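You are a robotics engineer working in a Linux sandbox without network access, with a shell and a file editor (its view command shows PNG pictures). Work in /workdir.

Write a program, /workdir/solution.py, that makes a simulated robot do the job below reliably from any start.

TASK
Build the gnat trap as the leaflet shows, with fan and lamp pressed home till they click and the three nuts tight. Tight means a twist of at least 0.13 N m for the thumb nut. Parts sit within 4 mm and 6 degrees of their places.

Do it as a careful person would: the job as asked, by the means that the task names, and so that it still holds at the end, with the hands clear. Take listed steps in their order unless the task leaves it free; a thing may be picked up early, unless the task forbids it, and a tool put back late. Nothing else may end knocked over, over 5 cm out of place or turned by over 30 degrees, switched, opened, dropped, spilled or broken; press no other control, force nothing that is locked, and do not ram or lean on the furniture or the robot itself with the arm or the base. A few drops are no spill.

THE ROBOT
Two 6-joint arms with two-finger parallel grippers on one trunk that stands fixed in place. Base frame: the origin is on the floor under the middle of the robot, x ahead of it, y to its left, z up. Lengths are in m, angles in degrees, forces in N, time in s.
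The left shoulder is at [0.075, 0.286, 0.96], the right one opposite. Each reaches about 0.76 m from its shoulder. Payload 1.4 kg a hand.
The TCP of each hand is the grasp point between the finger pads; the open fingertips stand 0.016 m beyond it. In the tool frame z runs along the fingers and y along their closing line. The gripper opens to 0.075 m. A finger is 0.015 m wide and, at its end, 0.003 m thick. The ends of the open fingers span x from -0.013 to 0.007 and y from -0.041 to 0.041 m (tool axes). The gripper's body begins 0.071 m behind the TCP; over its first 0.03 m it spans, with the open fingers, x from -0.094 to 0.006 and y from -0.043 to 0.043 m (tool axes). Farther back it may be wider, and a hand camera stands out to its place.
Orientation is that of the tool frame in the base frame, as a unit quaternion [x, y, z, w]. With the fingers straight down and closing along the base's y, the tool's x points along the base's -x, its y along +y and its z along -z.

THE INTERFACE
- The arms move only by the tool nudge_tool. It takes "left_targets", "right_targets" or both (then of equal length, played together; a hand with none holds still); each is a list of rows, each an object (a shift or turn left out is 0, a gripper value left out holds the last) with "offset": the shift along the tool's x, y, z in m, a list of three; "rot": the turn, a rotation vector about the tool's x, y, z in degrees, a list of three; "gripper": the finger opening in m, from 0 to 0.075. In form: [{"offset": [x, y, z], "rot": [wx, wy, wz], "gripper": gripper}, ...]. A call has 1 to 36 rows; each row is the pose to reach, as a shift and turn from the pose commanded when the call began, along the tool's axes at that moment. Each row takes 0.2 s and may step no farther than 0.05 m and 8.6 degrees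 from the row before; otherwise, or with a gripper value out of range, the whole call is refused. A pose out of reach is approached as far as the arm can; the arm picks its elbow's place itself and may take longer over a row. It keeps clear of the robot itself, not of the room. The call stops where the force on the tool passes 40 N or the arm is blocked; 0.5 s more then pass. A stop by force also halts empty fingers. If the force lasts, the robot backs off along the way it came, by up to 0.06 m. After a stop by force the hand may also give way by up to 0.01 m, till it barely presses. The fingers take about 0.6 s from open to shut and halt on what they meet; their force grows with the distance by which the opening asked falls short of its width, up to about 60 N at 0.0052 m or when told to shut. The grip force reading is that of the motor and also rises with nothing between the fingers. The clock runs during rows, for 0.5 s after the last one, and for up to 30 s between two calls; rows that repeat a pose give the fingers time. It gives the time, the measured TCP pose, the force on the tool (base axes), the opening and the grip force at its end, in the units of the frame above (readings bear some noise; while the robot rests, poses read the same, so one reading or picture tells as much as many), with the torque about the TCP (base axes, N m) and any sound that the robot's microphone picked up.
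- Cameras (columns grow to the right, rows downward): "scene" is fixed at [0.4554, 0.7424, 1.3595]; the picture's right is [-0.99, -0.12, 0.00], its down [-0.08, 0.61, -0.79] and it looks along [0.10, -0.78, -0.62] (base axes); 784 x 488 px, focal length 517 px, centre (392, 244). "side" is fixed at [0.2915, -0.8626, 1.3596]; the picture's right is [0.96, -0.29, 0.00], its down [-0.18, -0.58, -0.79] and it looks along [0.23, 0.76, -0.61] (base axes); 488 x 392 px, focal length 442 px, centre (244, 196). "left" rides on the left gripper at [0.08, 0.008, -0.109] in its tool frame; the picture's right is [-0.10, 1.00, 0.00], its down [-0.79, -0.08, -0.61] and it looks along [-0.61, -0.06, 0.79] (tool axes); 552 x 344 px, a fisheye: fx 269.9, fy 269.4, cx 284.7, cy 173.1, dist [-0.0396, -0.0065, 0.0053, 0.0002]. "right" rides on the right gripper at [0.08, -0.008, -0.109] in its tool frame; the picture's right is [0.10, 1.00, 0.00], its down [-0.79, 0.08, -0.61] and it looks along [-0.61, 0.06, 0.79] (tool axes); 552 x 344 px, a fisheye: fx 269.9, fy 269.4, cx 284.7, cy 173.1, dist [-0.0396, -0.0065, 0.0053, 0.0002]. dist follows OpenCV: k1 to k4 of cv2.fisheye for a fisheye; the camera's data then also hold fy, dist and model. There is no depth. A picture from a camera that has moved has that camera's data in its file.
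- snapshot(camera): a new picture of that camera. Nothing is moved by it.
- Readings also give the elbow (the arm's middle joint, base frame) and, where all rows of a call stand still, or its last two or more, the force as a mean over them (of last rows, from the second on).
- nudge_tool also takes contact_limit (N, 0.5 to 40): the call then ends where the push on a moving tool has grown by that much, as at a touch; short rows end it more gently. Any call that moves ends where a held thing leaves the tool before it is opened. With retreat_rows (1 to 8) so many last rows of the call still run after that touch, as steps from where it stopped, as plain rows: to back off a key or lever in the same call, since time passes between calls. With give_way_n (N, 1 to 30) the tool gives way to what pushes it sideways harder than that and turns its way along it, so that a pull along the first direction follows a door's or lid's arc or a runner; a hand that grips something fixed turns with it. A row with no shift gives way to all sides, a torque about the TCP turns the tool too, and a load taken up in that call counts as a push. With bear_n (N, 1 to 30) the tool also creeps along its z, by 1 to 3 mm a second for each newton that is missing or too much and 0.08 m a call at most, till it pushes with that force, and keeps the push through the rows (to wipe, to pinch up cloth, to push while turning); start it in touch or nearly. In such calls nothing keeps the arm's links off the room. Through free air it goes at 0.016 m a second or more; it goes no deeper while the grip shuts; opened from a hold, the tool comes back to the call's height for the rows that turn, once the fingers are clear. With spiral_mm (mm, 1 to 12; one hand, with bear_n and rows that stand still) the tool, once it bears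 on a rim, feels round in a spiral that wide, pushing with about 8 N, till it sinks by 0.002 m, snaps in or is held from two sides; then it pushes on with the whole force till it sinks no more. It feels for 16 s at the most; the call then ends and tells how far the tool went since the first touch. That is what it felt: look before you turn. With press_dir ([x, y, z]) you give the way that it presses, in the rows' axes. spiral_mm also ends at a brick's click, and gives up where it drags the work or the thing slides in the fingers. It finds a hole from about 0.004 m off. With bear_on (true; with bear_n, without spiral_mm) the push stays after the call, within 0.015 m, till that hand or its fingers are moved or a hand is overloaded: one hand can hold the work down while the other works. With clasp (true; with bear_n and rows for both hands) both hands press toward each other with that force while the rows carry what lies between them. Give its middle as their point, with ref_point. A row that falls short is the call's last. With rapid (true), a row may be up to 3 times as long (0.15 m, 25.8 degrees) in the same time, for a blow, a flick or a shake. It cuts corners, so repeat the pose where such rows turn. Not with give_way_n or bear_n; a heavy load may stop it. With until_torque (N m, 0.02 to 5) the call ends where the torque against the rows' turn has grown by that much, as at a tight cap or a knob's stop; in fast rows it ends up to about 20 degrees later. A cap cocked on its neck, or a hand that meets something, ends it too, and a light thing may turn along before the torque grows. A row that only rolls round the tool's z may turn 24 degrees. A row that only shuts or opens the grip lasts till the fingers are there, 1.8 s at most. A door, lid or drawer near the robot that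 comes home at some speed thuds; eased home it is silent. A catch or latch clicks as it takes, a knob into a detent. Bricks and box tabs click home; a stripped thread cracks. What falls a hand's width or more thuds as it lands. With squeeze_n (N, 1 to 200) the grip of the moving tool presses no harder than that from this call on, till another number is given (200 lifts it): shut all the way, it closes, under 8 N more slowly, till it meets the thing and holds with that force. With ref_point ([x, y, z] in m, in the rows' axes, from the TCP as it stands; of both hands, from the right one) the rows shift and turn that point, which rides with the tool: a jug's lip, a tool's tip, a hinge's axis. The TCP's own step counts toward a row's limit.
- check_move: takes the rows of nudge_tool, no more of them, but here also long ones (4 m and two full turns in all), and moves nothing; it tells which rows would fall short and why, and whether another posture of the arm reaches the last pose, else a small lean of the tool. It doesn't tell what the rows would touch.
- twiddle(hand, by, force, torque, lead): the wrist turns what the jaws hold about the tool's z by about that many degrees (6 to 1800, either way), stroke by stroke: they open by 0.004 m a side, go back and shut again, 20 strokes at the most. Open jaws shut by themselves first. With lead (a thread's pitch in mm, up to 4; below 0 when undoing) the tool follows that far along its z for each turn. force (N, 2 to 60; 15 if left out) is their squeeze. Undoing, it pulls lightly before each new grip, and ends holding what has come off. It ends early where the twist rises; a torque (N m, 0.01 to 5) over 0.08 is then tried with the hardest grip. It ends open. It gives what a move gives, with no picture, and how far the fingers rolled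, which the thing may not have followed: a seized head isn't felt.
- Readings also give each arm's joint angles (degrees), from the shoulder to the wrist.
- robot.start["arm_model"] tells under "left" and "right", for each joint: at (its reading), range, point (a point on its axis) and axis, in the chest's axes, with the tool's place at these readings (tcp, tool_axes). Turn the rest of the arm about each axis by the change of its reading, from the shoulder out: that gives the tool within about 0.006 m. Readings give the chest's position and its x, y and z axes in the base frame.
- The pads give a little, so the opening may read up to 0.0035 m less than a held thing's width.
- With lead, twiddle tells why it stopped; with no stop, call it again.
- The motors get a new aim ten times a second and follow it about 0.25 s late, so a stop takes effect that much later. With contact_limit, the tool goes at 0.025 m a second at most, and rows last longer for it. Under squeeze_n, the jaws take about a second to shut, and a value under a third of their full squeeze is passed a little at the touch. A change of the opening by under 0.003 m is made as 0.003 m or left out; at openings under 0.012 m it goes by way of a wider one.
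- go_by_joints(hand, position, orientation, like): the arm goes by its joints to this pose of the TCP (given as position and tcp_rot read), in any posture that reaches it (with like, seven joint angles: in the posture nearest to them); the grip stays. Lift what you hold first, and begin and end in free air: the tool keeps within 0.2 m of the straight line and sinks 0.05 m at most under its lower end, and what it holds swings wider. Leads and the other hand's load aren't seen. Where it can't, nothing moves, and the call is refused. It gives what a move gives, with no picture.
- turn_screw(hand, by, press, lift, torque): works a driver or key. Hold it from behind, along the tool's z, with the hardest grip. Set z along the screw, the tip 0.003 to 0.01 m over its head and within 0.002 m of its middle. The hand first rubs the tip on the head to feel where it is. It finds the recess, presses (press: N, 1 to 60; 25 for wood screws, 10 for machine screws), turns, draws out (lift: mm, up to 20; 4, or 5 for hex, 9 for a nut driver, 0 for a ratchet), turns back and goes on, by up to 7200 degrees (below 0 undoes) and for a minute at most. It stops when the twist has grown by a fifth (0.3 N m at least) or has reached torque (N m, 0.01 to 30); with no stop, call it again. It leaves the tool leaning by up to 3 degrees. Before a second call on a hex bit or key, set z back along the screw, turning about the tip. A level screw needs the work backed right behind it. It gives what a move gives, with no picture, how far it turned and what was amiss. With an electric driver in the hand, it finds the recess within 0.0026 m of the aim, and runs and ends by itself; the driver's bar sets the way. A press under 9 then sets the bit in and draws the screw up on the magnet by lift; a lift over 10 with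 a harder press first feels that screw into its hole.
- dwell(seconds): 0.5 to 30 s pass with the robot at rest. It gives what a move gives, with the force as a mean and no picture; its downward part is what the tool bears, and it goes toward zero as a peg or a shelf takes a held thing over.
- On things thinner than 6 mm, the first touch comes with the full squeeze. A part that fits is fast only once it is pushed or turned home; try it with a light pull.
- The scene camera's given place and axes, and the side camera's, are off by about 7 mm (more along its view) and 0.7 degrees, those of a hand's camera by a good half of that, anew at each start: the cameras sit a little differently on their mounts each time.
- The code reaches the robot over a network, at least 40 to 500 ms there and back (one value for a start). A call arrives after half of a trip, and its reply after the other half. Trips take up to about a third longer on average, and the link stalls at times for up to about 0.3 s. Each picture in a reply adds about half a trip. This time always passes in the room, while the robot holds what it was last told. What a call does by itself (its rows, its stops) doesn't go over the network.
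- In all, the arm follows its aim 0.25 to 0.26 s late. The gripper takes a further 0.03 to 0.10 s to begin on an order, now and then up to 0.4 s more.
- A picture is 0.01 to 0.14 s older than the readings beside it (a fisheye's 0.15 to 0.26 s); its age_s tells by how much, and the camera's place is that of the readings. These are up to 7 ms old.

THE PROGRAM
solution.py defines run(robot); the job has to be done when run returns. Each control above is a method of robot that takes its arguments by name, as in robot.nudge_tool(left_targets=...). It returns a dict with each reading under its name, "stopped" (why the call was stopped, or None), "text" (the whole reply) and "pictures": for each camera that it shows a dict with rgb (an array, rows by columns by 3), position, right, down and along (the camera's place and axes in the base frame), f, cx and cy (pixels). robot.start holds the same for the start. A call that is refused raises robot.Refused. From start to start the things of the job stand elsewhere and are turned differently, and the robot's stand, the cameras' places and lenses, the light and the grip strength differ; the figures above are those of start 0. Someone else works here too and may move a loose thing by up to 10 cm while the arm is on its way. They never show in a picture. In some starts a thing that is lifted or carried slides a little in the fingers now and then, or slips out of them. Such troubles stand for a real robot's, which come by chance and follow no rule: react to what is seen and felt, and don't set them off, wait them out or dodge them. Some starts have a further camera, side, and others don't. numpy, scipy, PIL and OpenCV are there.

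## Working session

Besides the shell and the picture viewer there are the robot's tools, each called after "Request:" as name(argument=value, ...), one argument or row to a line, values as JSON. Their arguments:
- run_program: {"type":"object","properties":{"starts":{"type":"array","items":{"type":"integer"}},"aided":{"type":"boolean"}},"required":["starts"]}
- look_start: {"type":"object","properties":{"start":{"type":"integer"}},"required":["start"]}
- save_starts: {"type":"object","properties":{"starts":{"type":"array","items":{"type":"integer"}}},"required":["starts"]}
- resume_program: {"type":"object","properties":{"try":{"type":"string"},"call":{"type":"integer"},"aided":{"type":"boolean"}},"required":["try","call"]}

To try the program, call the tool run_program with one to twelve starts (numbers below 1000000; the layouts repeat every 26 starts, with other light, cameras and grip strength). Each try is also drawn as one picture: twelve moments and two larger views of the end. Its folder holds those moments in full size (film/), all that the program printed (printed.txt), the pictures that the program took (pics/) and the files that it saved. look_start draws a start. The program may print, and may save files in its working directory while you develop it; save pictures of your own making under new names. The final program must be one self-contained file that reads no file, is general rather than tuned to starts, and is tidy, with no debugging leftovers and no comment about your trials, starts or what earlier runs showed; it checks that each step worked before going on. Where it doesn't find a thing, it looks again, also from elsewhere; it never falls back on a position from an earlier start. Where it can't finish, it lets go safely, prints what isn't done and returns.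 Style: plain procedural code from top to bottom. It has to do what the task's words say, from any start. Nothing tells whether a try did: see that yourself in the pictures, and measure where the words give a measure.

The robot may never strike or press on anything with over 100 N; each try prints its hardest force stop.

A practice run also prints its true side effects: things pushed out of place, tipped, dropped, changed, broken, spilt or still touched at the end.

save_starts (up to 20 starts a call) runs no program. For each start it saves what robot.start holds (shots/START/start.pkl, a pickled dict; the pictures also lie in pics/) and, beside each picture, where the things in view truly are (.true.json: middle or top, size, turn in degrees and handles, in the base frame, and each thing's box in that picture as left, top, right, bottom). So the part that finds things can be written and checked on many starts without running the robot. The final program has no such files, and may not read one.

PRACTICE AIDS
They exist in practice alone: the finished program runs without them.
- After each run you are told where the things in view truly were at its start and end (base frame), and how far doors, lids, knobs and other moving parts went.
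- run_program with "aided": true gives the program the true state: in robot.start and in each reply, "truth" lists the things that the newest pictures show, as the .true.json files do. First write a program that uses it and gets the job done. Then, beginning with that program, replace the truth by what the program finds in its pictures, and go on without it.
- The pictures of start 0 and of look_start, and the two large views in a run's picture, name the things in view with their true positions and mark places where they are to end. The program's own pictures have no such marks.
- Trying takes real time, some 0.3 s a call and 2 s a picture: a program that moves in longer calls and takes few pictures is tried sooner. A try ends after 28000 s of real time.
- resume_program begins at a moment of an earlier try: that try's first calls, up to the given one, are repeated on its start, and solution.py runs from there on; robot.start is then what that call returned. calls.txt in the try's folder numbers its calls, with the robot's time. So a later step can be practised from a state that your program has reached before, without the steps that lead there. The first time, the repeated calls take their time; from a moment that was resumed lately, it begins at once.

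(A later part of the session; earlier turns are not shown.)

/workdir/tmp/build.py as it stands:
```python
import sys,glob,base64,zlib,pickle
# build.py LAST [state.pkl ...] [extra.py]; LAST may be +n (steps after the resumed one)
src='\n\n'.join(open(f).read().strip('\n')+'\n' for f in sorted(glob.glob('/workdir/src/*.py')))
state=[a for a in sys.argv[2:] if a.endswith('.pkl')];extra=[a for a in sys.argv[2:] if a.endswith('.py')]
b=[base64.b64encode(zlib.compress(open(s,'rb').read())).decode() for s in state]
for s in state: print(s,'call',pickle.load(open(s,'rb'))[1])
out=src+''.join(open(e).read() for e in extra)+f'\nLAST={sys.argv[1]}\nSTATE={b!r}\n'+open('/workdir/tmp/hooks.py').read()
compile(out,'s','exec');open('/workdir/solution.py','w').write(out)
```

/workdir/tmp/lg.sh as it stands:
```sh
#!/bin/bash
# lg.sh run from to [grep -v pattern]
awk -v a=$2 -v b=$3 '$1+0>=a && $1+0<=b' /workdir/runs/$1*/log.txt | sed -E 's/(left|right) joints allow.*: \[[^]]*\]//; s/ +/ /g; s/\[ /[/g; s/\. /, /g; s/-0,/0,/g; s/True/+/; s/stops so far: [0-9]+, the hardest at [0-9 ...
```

Request:
resume_program(
  try="043_start54",
  call=386,
)

```text
start 54: the program ran to its end; ended at 1000 s after 22 calls; force stops 0; side effects: none; picture: runs/044_start54/film.png
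truly, at the start (base frame, m): gnat trap base middle [0.572, -0.115, 0.807], turned 179.0 degrees; catch cup middle [0.353, 0.052, 0.74], turned 108.0 degrees; scent lure middle [0.401, 0.177, 0.732], turned 25.0 degrees; fan duct middle [0.535, 0.064, 0.737], turned 89.0 degrees; lamp grid middle [0.671, 0.251, 0.732], turned -30.0 degrees; rain roof middle [0.591, -0.341, 0.736], turned 109.0 degrees; short spacer middle [0.309, -0.233, 0.742], turned -143.0 degrees; long spacer middle [0.382, -0.302, 0.774], turned -90.0 degrees; short spacer middle [0.346, -0.239, 0.742], turned -90.0 degrees; long spacer middle [0.382, -0.352, 0.774], turned -90.0 degrees; short spacer middle [0.3, -0.499, 0.742], turned -139.0 degrees; long spacer middle [0.382, -0.402, 0.774], turned -90.0 degrees; fan rotor middle [0.508, 0.255, 0.73], turned 146.0 degrees; violet lamp middle [0.289, -0.144, 0.731], turned -98.0 degrees; thumb nut middle [0.447, -0.453, 0.726], turned 172.0 degrees; thumb nut middle [0.387, -0.46, 0.726], turned -86.0 degrees
truly, at the end (base frame, m): gnat trap base middle [0.572, -0.115, 0.807], turned 180.0 degrees; catch cup middle [0.574, -0.116, 0.764], turned 103.0 degrees; scent lure middle [0.574, -0.116, 0.76], turned 8.0 degrees; fan duct middle [0.558, -0.106, 0.805], turned 60.0 degrees; lamp grid middle [0.573, -0.114, 0.828], turned -105.0 degrees; rain roof middle [0.591, -0.341, 0.736], turned 109.0 degrees; short spacer middle [0.517, -0.083, 0.766], turned -108.0 degrees; long spacer middle [0.382, -0.302, 0.774], turned -90.0 degrees; short spacer middle [0.571, -0.179, 0.766], turned -128.0 degrees; long spacer middle [0.382, -0.352, 0.774], turned -90.0 degrees; short spacer middle [0.628, -0.083, 0.766], turned -40.0 degrees;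 long spacer middle [0.382, -0.402, 0.774], turned -90.0 degrees; fan rotor middle [0.571, -0.113, 0.809], turned 115.0 degrees; violet lamp middle [0.573, -0.114, 0.849], turned 97.0 degrees; thumb nut middle [0.447, -0.453, 0.726], turned 172.0 degrees; thumb nut middle [0.387, -0.46, 0.726], turned -86.0 degrees
The gnat trap is built.
```

```bash
cd /workdir; W=170 tmp/lg.sh 044_start54 386 440 'lag'
```

```text
 386 restored 11 946.0 946.0
 386 == step 11 the lamp's click real 789 cpu 1
 386 plan press lamp right 25
 387 r 2 t950 z282.4 F [-0.1 0.4 -0.5] T-0.04 gap31.7/0 30 
 388 l 2 t951 z284.2 F [-0.4 0.4 -0.4] T0.00 gap74.8/0 
 389 l 27 t957 z177.6 F [-1.8 1.2 0.3] T0.02 gap74.8/0 
 390 r 23 t963 z201.0 F [2.2 0.3 1.1] T0.01 gap31.7/0 
 391 r 4 t964 z177.7 F [2, 1.7 0.5] T0.02 gap31.7/0 
 393 see l392 base + 0.69 621 [-1.5 0.9 -0.4 0, 0, 0.2] chi 1
 393 see r393 base + 0.74 600 [-0.2 0.6 0.1 0.1 0, -0.2] chi 1
 393 see l392 lamp + 0.63 35 [0, 0.3 0.6 0, 0.1 0, ] chi 1
 393 see r393 lamp + 0.77 43 [-0.2 0, 0.3 0, -0.1 0, ] chi 1
 394 r 4 t966 z154.6 F [2.5 0.7 1.2] T0.02 gap31.7/0 
 395 r 4 t968 z150.2 F [0.4 -0.3 -0.2] T0.00 gap31.7/0 
 396 r 2 t970 z150.3 F [-2.5 0, -0.3] T0.04 gap19.8/42 45 
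 397 r 8 t972 z148.2 F [-2.5 0.2 4.4] T0.03 gap19.8/42 
 397 press 8 [3, 0.1 1.2 -0.1 0.6 0.1] 3.56
 398 r 7 t974 z146.4 F [0.6 0.6 13.7] T0.01 gap19.8/42 
 398 press 14 [4.6 0.1 2.4 -0.1 0.9 0.1] 6.22
 399 r 7 t976 z144.6 F [-1.6 -1.2 18.2] T0.01 gap19.8/42 
 399 press 20 [6.5 0, 3.4 0, 1.4 0.2] 8.89
 400 r 7 t978 z141.5 F [0.9 -0.6 23.1] T0.00 gap19.8/42 
 400 press 26 [10.2 0.2 5.1 -0.2 1.9 0, ] 11.55
 401 r 6 t980 z138.8 F [-1.9 -1.2 24, ] T0.00 gap19.8/42 heard: snap
 401 press 31 [11.4 0.2 7.5 -0.1 2.2 0.1] 13.77
 402 r 13 t983 z151.2 F [-3.3 -2, 0.4] T-0.01 gap19.8/42 
 403 r 2 t984 z149.5 F [3.7 0.9 1, ] T0.01 gap31.9/0 
 404 r 5 t986 z177.8 F [-2.8 -0.5 -1, ] T0.01 gap31.9/0 
 405 see l405 base + 0.68 624 [0.6 -0.1 0.1 0, 0, 0.2] chi 1
 405 see l405 lamp + 0.66 35 [-0.1 0, -0.2 0.1 0, 0, ] chi 2
 406 r 4 t988 z203.1 F [-3.7 -1.7 -1.2] T0.01 gap31.9/0 
 407 r 23 t993 z283.7 F [-0.1 -0.6 0, ] T0.04 gap31.9/0 
 408 l 27 t1000 z283.6 F [-0.5 -0.7 0.3] T0.01 gap74.8/0 
 408 == step 12 a long spacer real 862 cpu 3
 408 == end real 862 cpu 3
```

```bash
cd /workdir; for s in 56 67 52; do grep -n TROUBLE runs/043_start$s/log.txt | head -4; done; n=$(grep "missed the nut" runs/043_start56/log.txt | awk '{print $1}'); W=150 tmp/lg.sh 043_start56 $((n-12)) $((n+2)) 'lag'; n=$(grep "does not suit" runs/043_start67/log.txt | awk '{print $1}'); W=150 tmp/lg.sh 043_start67 $((n-8)) $((n+10)) 'lag';  W=150 tmp/lg.sh 043_start52 316 338 'lag'; python3 tmp/build.py 18 runs/043_start52/state17_874.pkl; echo "MAXCALL=1010" >> solution.py
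```

```text
152: 117 TROUBLE a part slipped out of the fingers 1088
230: 175 TROUBLE a part slipped out of the fingers 1088
519: 386 TROUBLE a part slipped out of the fingers 1088
1359: 988 TROUBLE the fingers missed the nut 1491
528: 369 TROUBLE the grip does not suit the place 1504
470: 329 TROUBLE the grip does not suit the place 1499
1348: 962 TROUBLE the base is not where it was 1856
1520:1124 TROUBLE the hand met something 1131
1525:1127 TROUBLE the hand met something on its way 1161
 977 see r976 base + 0.65 636 [0, 0, 0, 0, 0, -0.2] chi 0
 977 see l977 base + 0.69 465 [0.4 0.5 -0.3 0, 0, 0.3] chi 1
 977 see r976 nut9 + 0.72 32 [-0.3 0.1 0.1 0, 0, 0, ] chi 2
 977 see l977 nut9 + 0.94 53 [0, 0.2 -0.1 -0.1 0.1 0, ] chi 2
 977 tight False 167.06 2245.0 base [537, -22.3] -5.02
 978 l 24 t2433 z282.2 F [0.5 -1.1 0.8] T0.01 gap30.2/0 
 979 r 27 t2440 z283.4 F [2, 0.6 1.1] T0.01 gap74.6/0 
 979 == step 18 a nut real 5384 cpu 601
 979 plan nut 10 right 50 2.0
 980 r 2 t2444 z283.6 F [0.8 -1, -0.8] T-0.03 gap35.6/0 
 981 r 22 t2450 z131.8 F [5, 1, 0.6] T-0.01 gap35.6/0 
 982 see r982 nut10 + 0.98 43 [1, -0.9 1.1 -0.1 -0.1 0, ] chi 1
 983 r 5 t2452 z52.0 F [-0.6 0.6 1.1] T-0.01 gap35.6/0 
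 984 see r984 nut10 + 0.72 47 [-0.1 -2.1 0.5 -0.1 0, 0, ] chi 1
 985 r 20 t2458 z26.8 F [-3.8 -1.7 1.9] T0.03 gap35.6/0 
 986 see r986 nut10 None 0.35 80 [-0.4 0.2 -0.7 0.1 0.1 0, ] chi 0 0.44 61 [8.8 5.6 0.5 0, 0, 0, ] chi 3
 987 r 2 t2460 z23.9 F [2, 0.2 0, ] T0.04 gap35.6/0 
 988 r 2 t2462 z23.7 F [2.8 1.4 0.3] T-0.04 gap0.0/20 30 
 988 TROUBLE the fingers missed the nut 1491
 989 r 2 t2464 z23.5 F [0.5 -0.4 0.3] T0.01 gap10.0/0 
 990 r 16 t2468 z48.1 F [1.2 0.3 0.5] T0.01 gap10.0/0 
 361 see l361 lamp + 0.85 47 [0.4 -0.4 0.6 0.5 -0.1 0, ] chi 2
 362 l 2 t858 z11.7 F [-0.5 0.4 1.2] T0.03 gap33.7/0 
 363 l 2 t860 z11.7 F [0.8 -0.5 0.1] T0.01 gap20.0/27 30 
 364 l 2 t861 z17.0 F [-0.2 0.1 -2.5] T-0.03 gap20.0/27 
 365 held lamp [0, 0.7 0.1 0.4 -0.1 0.4] 0.85 | still 0.85
 366 l 3 t863 z32.1 F [-0.4 -0.3 -1.1] T0.00 gap20.0/27 
 367 l 36 t872 z252.7 F [-2.2 3.8 -1.8] T0.07 gap20.0/27 
 368 l 5 t873 z190.0 F [-0.6 1.9 -0.4] T0.02 gap20.0/27 
 369 held lamp SLID [0.2 -0.2 0.3 0.1 12.1 0.1] 0.9 | still 0.69
 369 see l369 base + 0.76 216 [-1.1 -2.3 -0.2 -0.1 0, 0.8] chi 5
 369 TROUBLE the grip does not suit the place 1504
 370 l 2 t876 z189.9 F [-0.6 1.6 0.7] T-0.01 gap20.0/27 
 371 l 36 t885 z193.2 F [1.6 -2.2 -0.7] T-0.02 gap20.0/27 
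 372 l 10 t888 z184.4 F [-1.5 2.1 0.8] T0.02 gap20.0/27 
 373 held lamp [-1, 0.1 0.8 0.3 1.3 0.3] 0.87 | still 0.87
 374 l 2 t890 z189.9 F [0.7 0.3 -0.6] T0.01 gap20.0/27 
 375 l 17 t894 z33.8 F [0, 1.4 1.1] T0.00 gap20.0/26 
 376 l 8 t897 z17.3 F [-2.1 1.2 5.7] T0.00 gap20.0/27 
 377 l 2 t898 z16.9 F [-0.5 1, 0.7] T-0.01 gap24.8/0 
 378 see l378 lamp + 0.85 26 [0.7 1.1 -0.4 -1.1 -0.6 0, ] chi 1
 379 l 19 t903 z190.1 F [-0.7 -0.4 -0.6] T-0.02 gap24.8/0 
 316 see l316 base + 0.61 558 [1.7 3.5 -0.8 0.1 0.1 0.5] chi 7
 316 see l316 short18 + 0.74 46 [-0.8 -0.5 1.1 -0.2 -0.9 0, ] chi 1
 316 seen [None, +] [-0.8 -0.5 1.1 -0.2 -0.9 0, ]
 317 r 23 t681 z281.3 F [-0.3 0.5 -0.8] T-0.02 gap21.3/0 
 318 l 25 t687 z282.9 F [0.6 -0.3 -0.9] T-0.01 gap74.9/0 
 318 == step 6 the duct real 1546 cpu 189
 318 plan duct left 60 4.0
 319 l 2 t693 z283.5 F [0, -0.4 0.3] T0.01 gap17.1/0 
 320 l 23 t699 z149.7 F [1.4 -0.5 0.6] T0.01 gap17.1/0 
 321 see l321 duct + 0.80 218 [-1.5 -0.4 -1.4 0.1 0.1 -0.1] chi 1
 322 l 9 t702 z95.3 F [-3.4 2.9 0.8] T-0.03 gap17.1/0 
 323 see l323 duct + 0.78 254 [1.6 1.1 -1.3 0.2 0, 0.1] chi 1
 324 l 8 t704 z65.0 F [-5.2 2.4 10.8] T0.13 gap17.3/0 
 325 see l325 duct False 0.18 240 [0.5 2.1 -3.7 0.4 0.1 0, ] chi 5 0.37 225 [3.4 -16.5 6.5 -0.6 -0.1 -3.2] chi 20
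 326 l 4 t707 z40.2 F [6.4 -3.5 3.9] T0.06 gap17.3/0 
 327 l 2 t708 z41.2 F [-6, 2.8 4.7] T0.07 gap7.7/36 30 
 328 l 2 t709 z41.7 F [6.5 -3.2 1.2] T0.00 gap7.4/34 
 329 held duct SLID [-8.3 1.9 2.1 -10, -2.2 -4.6] 0.82 | still 0.61
 329 TROUBLE the grip does not suit the place 1499
 330 l 2 t712 z41.6 F [5.4 -3.1 -0.4] T0.06 gap7.4/34 
 331 l 7 t716 z82.9 F [4.8 -1.8 -1.8] T-0.01 gap7.2/33 
 332 l 25 t722 z57.7 F [-0.1 0.9 0.7] T-0.02 gap7.2/33 
 333 held duct [0, 0, 0, 0, -0.2 0.2] 0.84 | still 0.84
 334 l 2 t726 z50.4 F [-0.5 0.2 0.6] T0.01 gap7.2/33 
 335 l 7 t728 z36.9 F [-1.5 -0.7 5.6] T-0.01 gap7.0/33 
 336 l 2 t730 z37.5 F [0.9 -0.2 0.7] T0.03 gap13.1/0 
 337 see l337 duct + 0.70 238 [-0.7 -4.5 -0.9 0.1 0, -1.4] chi 3
 338 l 7 t733 z90.8 F [1, -0.3 -1.9] T0.02 gap13.1/0 
runs/043_start52/state17_874.pkl call 874
```

Request:
resume_program(
  try="043_start52",
  call=874,
)

```text
start 52: the program ran to its end; ended at 2146 s after 100 calls; force stops 0; side effects: none; picture: runs/045_start52/film.png
truly, at the start (base frame, m): gnat trap base middle [0.59, -0.06, 0.807], turned -90.0 degrees; catch cup middle [0.46, 0.103, 0.74], turned 2.0 degrees; scent lure middle [0.392, 0.234, 0.732], turned -13.0 degrees; fan duct middle [0.708, 0.113, 0.737], turned 91.0 degrees; lamp grid middle [0.548, 0.333, 0.732], turned -15.0 degrees; rain roof middle [0.649, -0.264, 0.736], turned -104.0 degrees; short spacer middle [0.495, -0.413, 0.742], turned 0.0 degrees; long spacer middle [0.475, -0.193, 0.774], turned -85.0 degrees; short spacer middle [0.579, -0.531, 0.742], turned -17.0 degrees; long spacer middle [0.48, -0.243, 0.774], turned -85.0 degrees; short spacer middle [0.483, -0.49, 0.742], turned 88.0 degrees; long spacer middle [0.484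, -0.293, 0.774], turned -85.0 degrees; fan rotor middle [0.546, 0.203, 0.73], turned 84.0 degrees; violet lamp middle [0.388, -0.017, 0.731], turned -166.0 degrees; thumb nut middle [0.426, -0.111, 0.726], turned -22.0 degrees; thumb nut middle [0.66, -0.452, 0.726], turned 13.0 degrees
truly, at the end (base frame, m): gnat trap base middle [0.57, -0.064, 0.807], turned -105.0 degrees; catch cup middle [0.569, -0.063, 0.764], turned -49.0 degrees; scent lure middle [0.569, -0.062, 0.76], turned -77.0 degrees; fan duct middle [0.566, -0.047, 0.805], turned 15.0 degrees; lamp grid middle [0.57, -0.062, 0.828], turned -44.0 degrees; rain roof middle [0.57, -0.064, 0.898], turned -105.0 degrees; short spacer middle [0.524, -0.109, 0.766], turned 20.0 degrees; long spacer middle [0.525, -0.109, 0.838], turned -78.0 degrees; short spacer middle [0.632, -0.079, 0.766], turned 4.0 degrees; long spacer middle [0.553, -0.002, 0.838], turned -47.0 degrees; short spacer middle [0.553, -0.002, 0.766], turned 130.0 degrees; long spacer middle [0.632, -0.08, 0.838], turned -70.0 degrees; fan rotor middle [0.57, -0.062, 0.809], turned 73.0 degrees; violet lamp middle [0.57, -0.062, 0.849], turned 159.0 degrees; thumb nut middle [0.426, -0.111, 0.726], turned -22.0 degrees; thumb nut middle [0.553, -0.002, 0.893], turned -19.0 degrees
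The gnat trap is built.
```

```bash
cd /workdir; W=160 tmp/lg.sh 045_start52 934 980 'lag' | grep -v ' l 2 t.*200'
```

```text
 934 l 12 t2082 z192.9 F [-2.7 2.6 -0.3] T-0.03 gap29.9/0 + 
 936 see r935 base + 0.75 551 [0.1 -0.1 0, 0, 0, -0.1] chi 0
 936 see l936 base + 0.63 754 [-1.6 0.8 -0.1 0.1 0.1 0, ] chi 4
 936 see r935 nut11 None 0.00 0 [0, 0, 0, 0, 0, 0.] chi 0
 936 see l936 nut11 + 0.77 61 [0, 0, -0.1 0, 0, 0, ] chi 0
 936 nut z 167.44 2000.0 turn 0.0 base [585.7 -48.6] 1.47
 937 l 2 t2084 z192.5 F [0.4 0.5 0.3] T-0.04 gap29.9/0 
 938 l 13 t2087 z195.3 F [-2.3 -2.2 -2.1] T0.07 gap20.6/33 + 35 
 939 l 12 t2091 z192.4 F [-4.8 4.7 -0.5] T-0.03 gap30.7/0 + 
 941 see r940 base + 0.72 552 [0, -0.2 0, 0, 0, -0.1] chi 0
 941 see l941 base + 0.57 752 [-2, 0.7 -0.6 0.2 0.2 -0.1] chi 4
 941 see r940 nut11 None 0.00 0 [0, 0, 0, 0, 0, 0.] chi 0
 941 see l941 nut11 + 0.82 62 [0, 0.1 -0.2 -0.1 0.1 0, ] chi 3
 941 nut z 167.14 2100.0 turn -0.0 base [585.5 -48.6] 1.39
 942 l 2 t2093 z192.0 F [0, -1.1 0.7] T-0.04 gap30.7/0 
 943 l 7 t2095 z182.5 F [4.8 -1.7 16.8] T0.02 gap19.4/59 + 200 
 945 idle -0.01 [4.6, -1.8, 17.8]
 946 l 7 t2100 z185.7 F [4.3 -3, 15.1] T0.08 gap19.4/60 + 200 
 946 twist 2125.0 0.09 0 -0.0 [4.3, -3.0, 15.1]
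 947 l 7 t2102 z187.2 F [3.1 -3.8 15, ] T0.11 gap19.5/60 + 200 
 947 twist 2150.0 0.12 0 -0.0 [3.1, -3.8, 15.0]
 948 l 6 t2104 z187.5 F [-0.4 -3.5 15.2] T0.10 gap19.5/60 + 200 
 948 twist 2165.0 0.11 0 -0.0 [-0.4, -3.5, 15.2]
 949 l 7 t2106 z186.7 F [-0.5 -2.9 17.3] T0.14 gap19.4/60 + 200 
 952 see r952 base + 0.58 512 [-13.6 -7.3 0, 0, 0, -13.5] chi 14
 952 twist 2190.0 0.13 0 -13.48 [1.3, -3.7, 17.1]
 953 l 6 t2110 z185.9 F [-2.2 -1.1 17.6] T0.15 gap19.4/60 + 200 
 956 see r956 base + 0.68 511 [-0.8 0.4 0, 0, 0, 0.3] chi 5
 956 twist 2200.0 0.16 0 -13.16 [-1.1, -1.8, 19.1]
 957 l 16 t2117 z194.0 F [-2.1 2.3 0, ] T0.00 gap30.4/0 + 
 959 see r958 base + 0.73 507 [-0.7 0.7 0, 0, 0, 0.7] chi 1
 959 see l959 base + 0.65 736 [-2.5 0.3 0.2 0.1 0.2 0.1] chi 11
 959 see r958 nut11 None 0.00 0 [0, 0, 0, 0, 0, 0.] chi 0
 959 see l959 nut11 + 0.68 62 [0, 0, -0.1 0, 0, 0, ] chi 0
 959 nut z 166.99 2200.0 turn -12.2 base [570, -55.2] -10.82
 960 l 2 t2119 z192.2 F [2.4 -2.3 0.6] T-0.03 gap30.4/0 
 961 l 7 t2122 z183.8 F [2.9 -2.3 15.7] T-0.05 gap20.2/60 + 200 
 963 idle -0.07 [3.5, -1.2, 16.2]
 964 l 6 t2126 z184.4 F [2.9 -3.7 16.6] T0.12 gap19.4/60 + 200 
 967 see r967 base + 0.74 483 [-3.9 -1.8 0, 0, 0, -3.6] chi 2
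 967 twist 2215.0 0.18 0.01 -15.81 [2.4, -2.9, 16.1]
 968 l 5 t2130 z195.9 F [-0.5 0.2 -0.2] T0.01 gap30.2/0 
 969 l 5 t2132 z233.5 F [-0.9 0, -1.1] T-0.01 gap30.2/0 
 971 see r970 base + 0.72 509 [-0.1 -0.2 0, 0, 0, 0.3] chi 0
 971 see l971 base + 0.66 408 [-0.5 0.5 0.4 -0.1 0, 0.2] chi 2
 971 see r970 nut11 + 0.89 28 [0.1 0, 0, 0, 0, 0, ] chi 0
 971 see l971 nut11 + 0.95 57 [-0.2 0.2 -0.1 -0.1 0, 0, ] chi 3
 971 tight False 167.0 2215.0 base [565.7 -56.3] -14.03
 972 l 2 t2134 z238.6 F [0.1 0.7 -1.6] T-0.02 gap30.2/0 
 973 l 27 t2141 z285.5 F [-0.3 0.4 -0.9] T0.01 gap30.2/0 
 974 r 23 t2146 z282.3 F [1.9 -0.8 1, ] T0.02 gap75.0/0 
 974 == step 18 a nut real 3673 cpu 11
 974 == end real 3673 cpu 11
```

```bash
cd /workdir; cat > tmp/tw2.py <<'E'
import glob,re,sys,numpy as np
R=[]
for f in sorted(sum([glob.glob(f'/workdir/runs/{r}*/log.txt') for r in sys.argv[1:]],[])):
    L=open(f).read().split('\n');rod=0
    for l in L:
        w=l.split()
        if '== step' in l and 'a nut' in l: rod=int(w[3])-16
        if ' plan turn' in l[:15]: tag=f.split('/')[3][-2:]+' rod%d '%rod+w[5][0].upper()+w[6];F=[];b0=None;pk=0
        if w[1:3]==['nut','z']:
            b=float(w[-1])
            if not F: b0=b
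        if w[1:2]==['twist'] and float(w[3])>.1:
            v=np.array(eval(l[l.index('['):]));a=np.radians(b+120*rod);F.append([-(v[0]*np.cos(a)+v[1]*np.sin(a)),-(-v[0]*np.sin(a)+v[1]*np.cos(a)),v[2]]);pk=max(pk,float(w[3]))
        if w[1:2]==['tight'] and F: R.append((np.mean(F,0)[0],'%s out %.1f tang %.1f down %.1f peak %.2f turn %.1f'%(tag,*np.mean(F,0),pk,float(w[-1])-b0)))
R.sort()
for r in R[:8]+R[-22:]: print(r[1])
print(np.percentile([r[0] for r in R],[0,25,50,75,100]))
E
python3 tmp/tw2.py 032 043 045; wc -l runs/045_start52/calls.txt; head -3 runs/045_start52/calls.txt; tail -2 runs/045_start52/calls.txt
```

```text
56 rod0 R55 out -5.5 tang -1.4 down 13.9 peak 0.44 turn -1.9
64 rod0 R45 out -3.0 tang -0.7 down 15.9 peak 0.62 turn 0.2
55 rod0 R55 out -3.0 tang 0.9 down 16.2 peak 0.36 turn -0.7
46 rod0 R50 out -2.9 tang 0.7 down 15.7 peak 0.39 turn -0.3
65 rod0 R40 out -2.4 tang 2.0 down 16.8 peak 0.54 turn -1.6
48 rod2 R35 out -2.1 tang -1.7 down 17.6 peak 0.40 turn -0.5
55 rod2 R35 out -1.7 tang -1.5 down 16.2 peak 0.35 turn -1.0
43 rod2 R35 out -1.7 tang -1.3 down 17.4 peak 0.42 turn -0.8
57 rod1 L35 out 0.4 tang -0.9 down 16.7 peak 0.63 turn -1.0
45 rod1 L35 out 0.4 tang -1.3 down 16.7 peak 0.60 turn -0.6
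56 rod2 R35 out 0.5 tang -1.2 down 18.8 peak 0.54 turn -0.6
62 rod1 L35 out 0.5 tang -0.9 down 16.7 peak 0.48 turn -0.8
64 rod2 R35 out 0.5 tang -0.8 down 18.1 peak 0.55 turn -0.3
56 rod1 L35 out 0.5 tang -1.1 down 18.1 peak 0.45 turn -0.2
47 rod1 L35 out 0.5 tang -1.3 down 17.4 peak 0.41 turn -1.3
51 rod1 L55 out 0.5 tang 0.2 down 17.3 peak 0.46 turn -1.1
63 rod0 R55 out 0.6 tang 1.3 down 18.3 peak 0.45 turn -6.6
62 rod0 L55 out 0.7 tang 1.6 down 16.7 peak 0.57 turn 0.1
58 rod0 R35 out 0.8 tang 0.2 down 16.5 peak 0.62 turn -2.8
61 rod1 R35 out 1.1 tang -0.1 down 16.6 peak 0.58 turn -0.1
52 rod1 L55 out 1.2 tang -0.9 down 18.0 peak 0.41 turn -1.7
63 rod1 L50 out 1.3 tang -0.7 down 16.7 peak 0.54 turn -1.4
65 rod1 R35 out 1.3 tang 1.9 down 17.0 peak 0.49 turn -0.5
55 rod1 R35 out 1.3 tang 1.4 down 17.1 peak 0.45 turn -0.4
67 rod1 R35 out 1.4 tang -0.4 down 18.1 peak 0.41 turn 0.1
46 rod1 R45 out 1.6 tang -1.2 down 16.4 peak 0.37 turn 0.4
50 rod1 L35 out 1.7 tang -0.3 down 16.9 peak 0.37 turn -1.1
64 rod1 L35 out 1.8 tang -0.9 down 17.9 peak 0.53 turn -0.3
60 rod1 R35 out 1.9 tang -0.4 down 17.5 peak 0.46 turn -4.5
52 rod1 L55 out 3.2 tang -0.6 down 16.5 peak 0.18 turn -15.4
[-5.53572065 -1.23886859 -0.18485509  0.51780997  3.19292457]
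974 runs/045_start52/calls.txt
1 4.7 s nudge_tool
2 7.6 s nudge_tool
3 9.8 s nudge_tool
973 2140.6 s nudge_tool
974 2146.0 s nudge_tool
```

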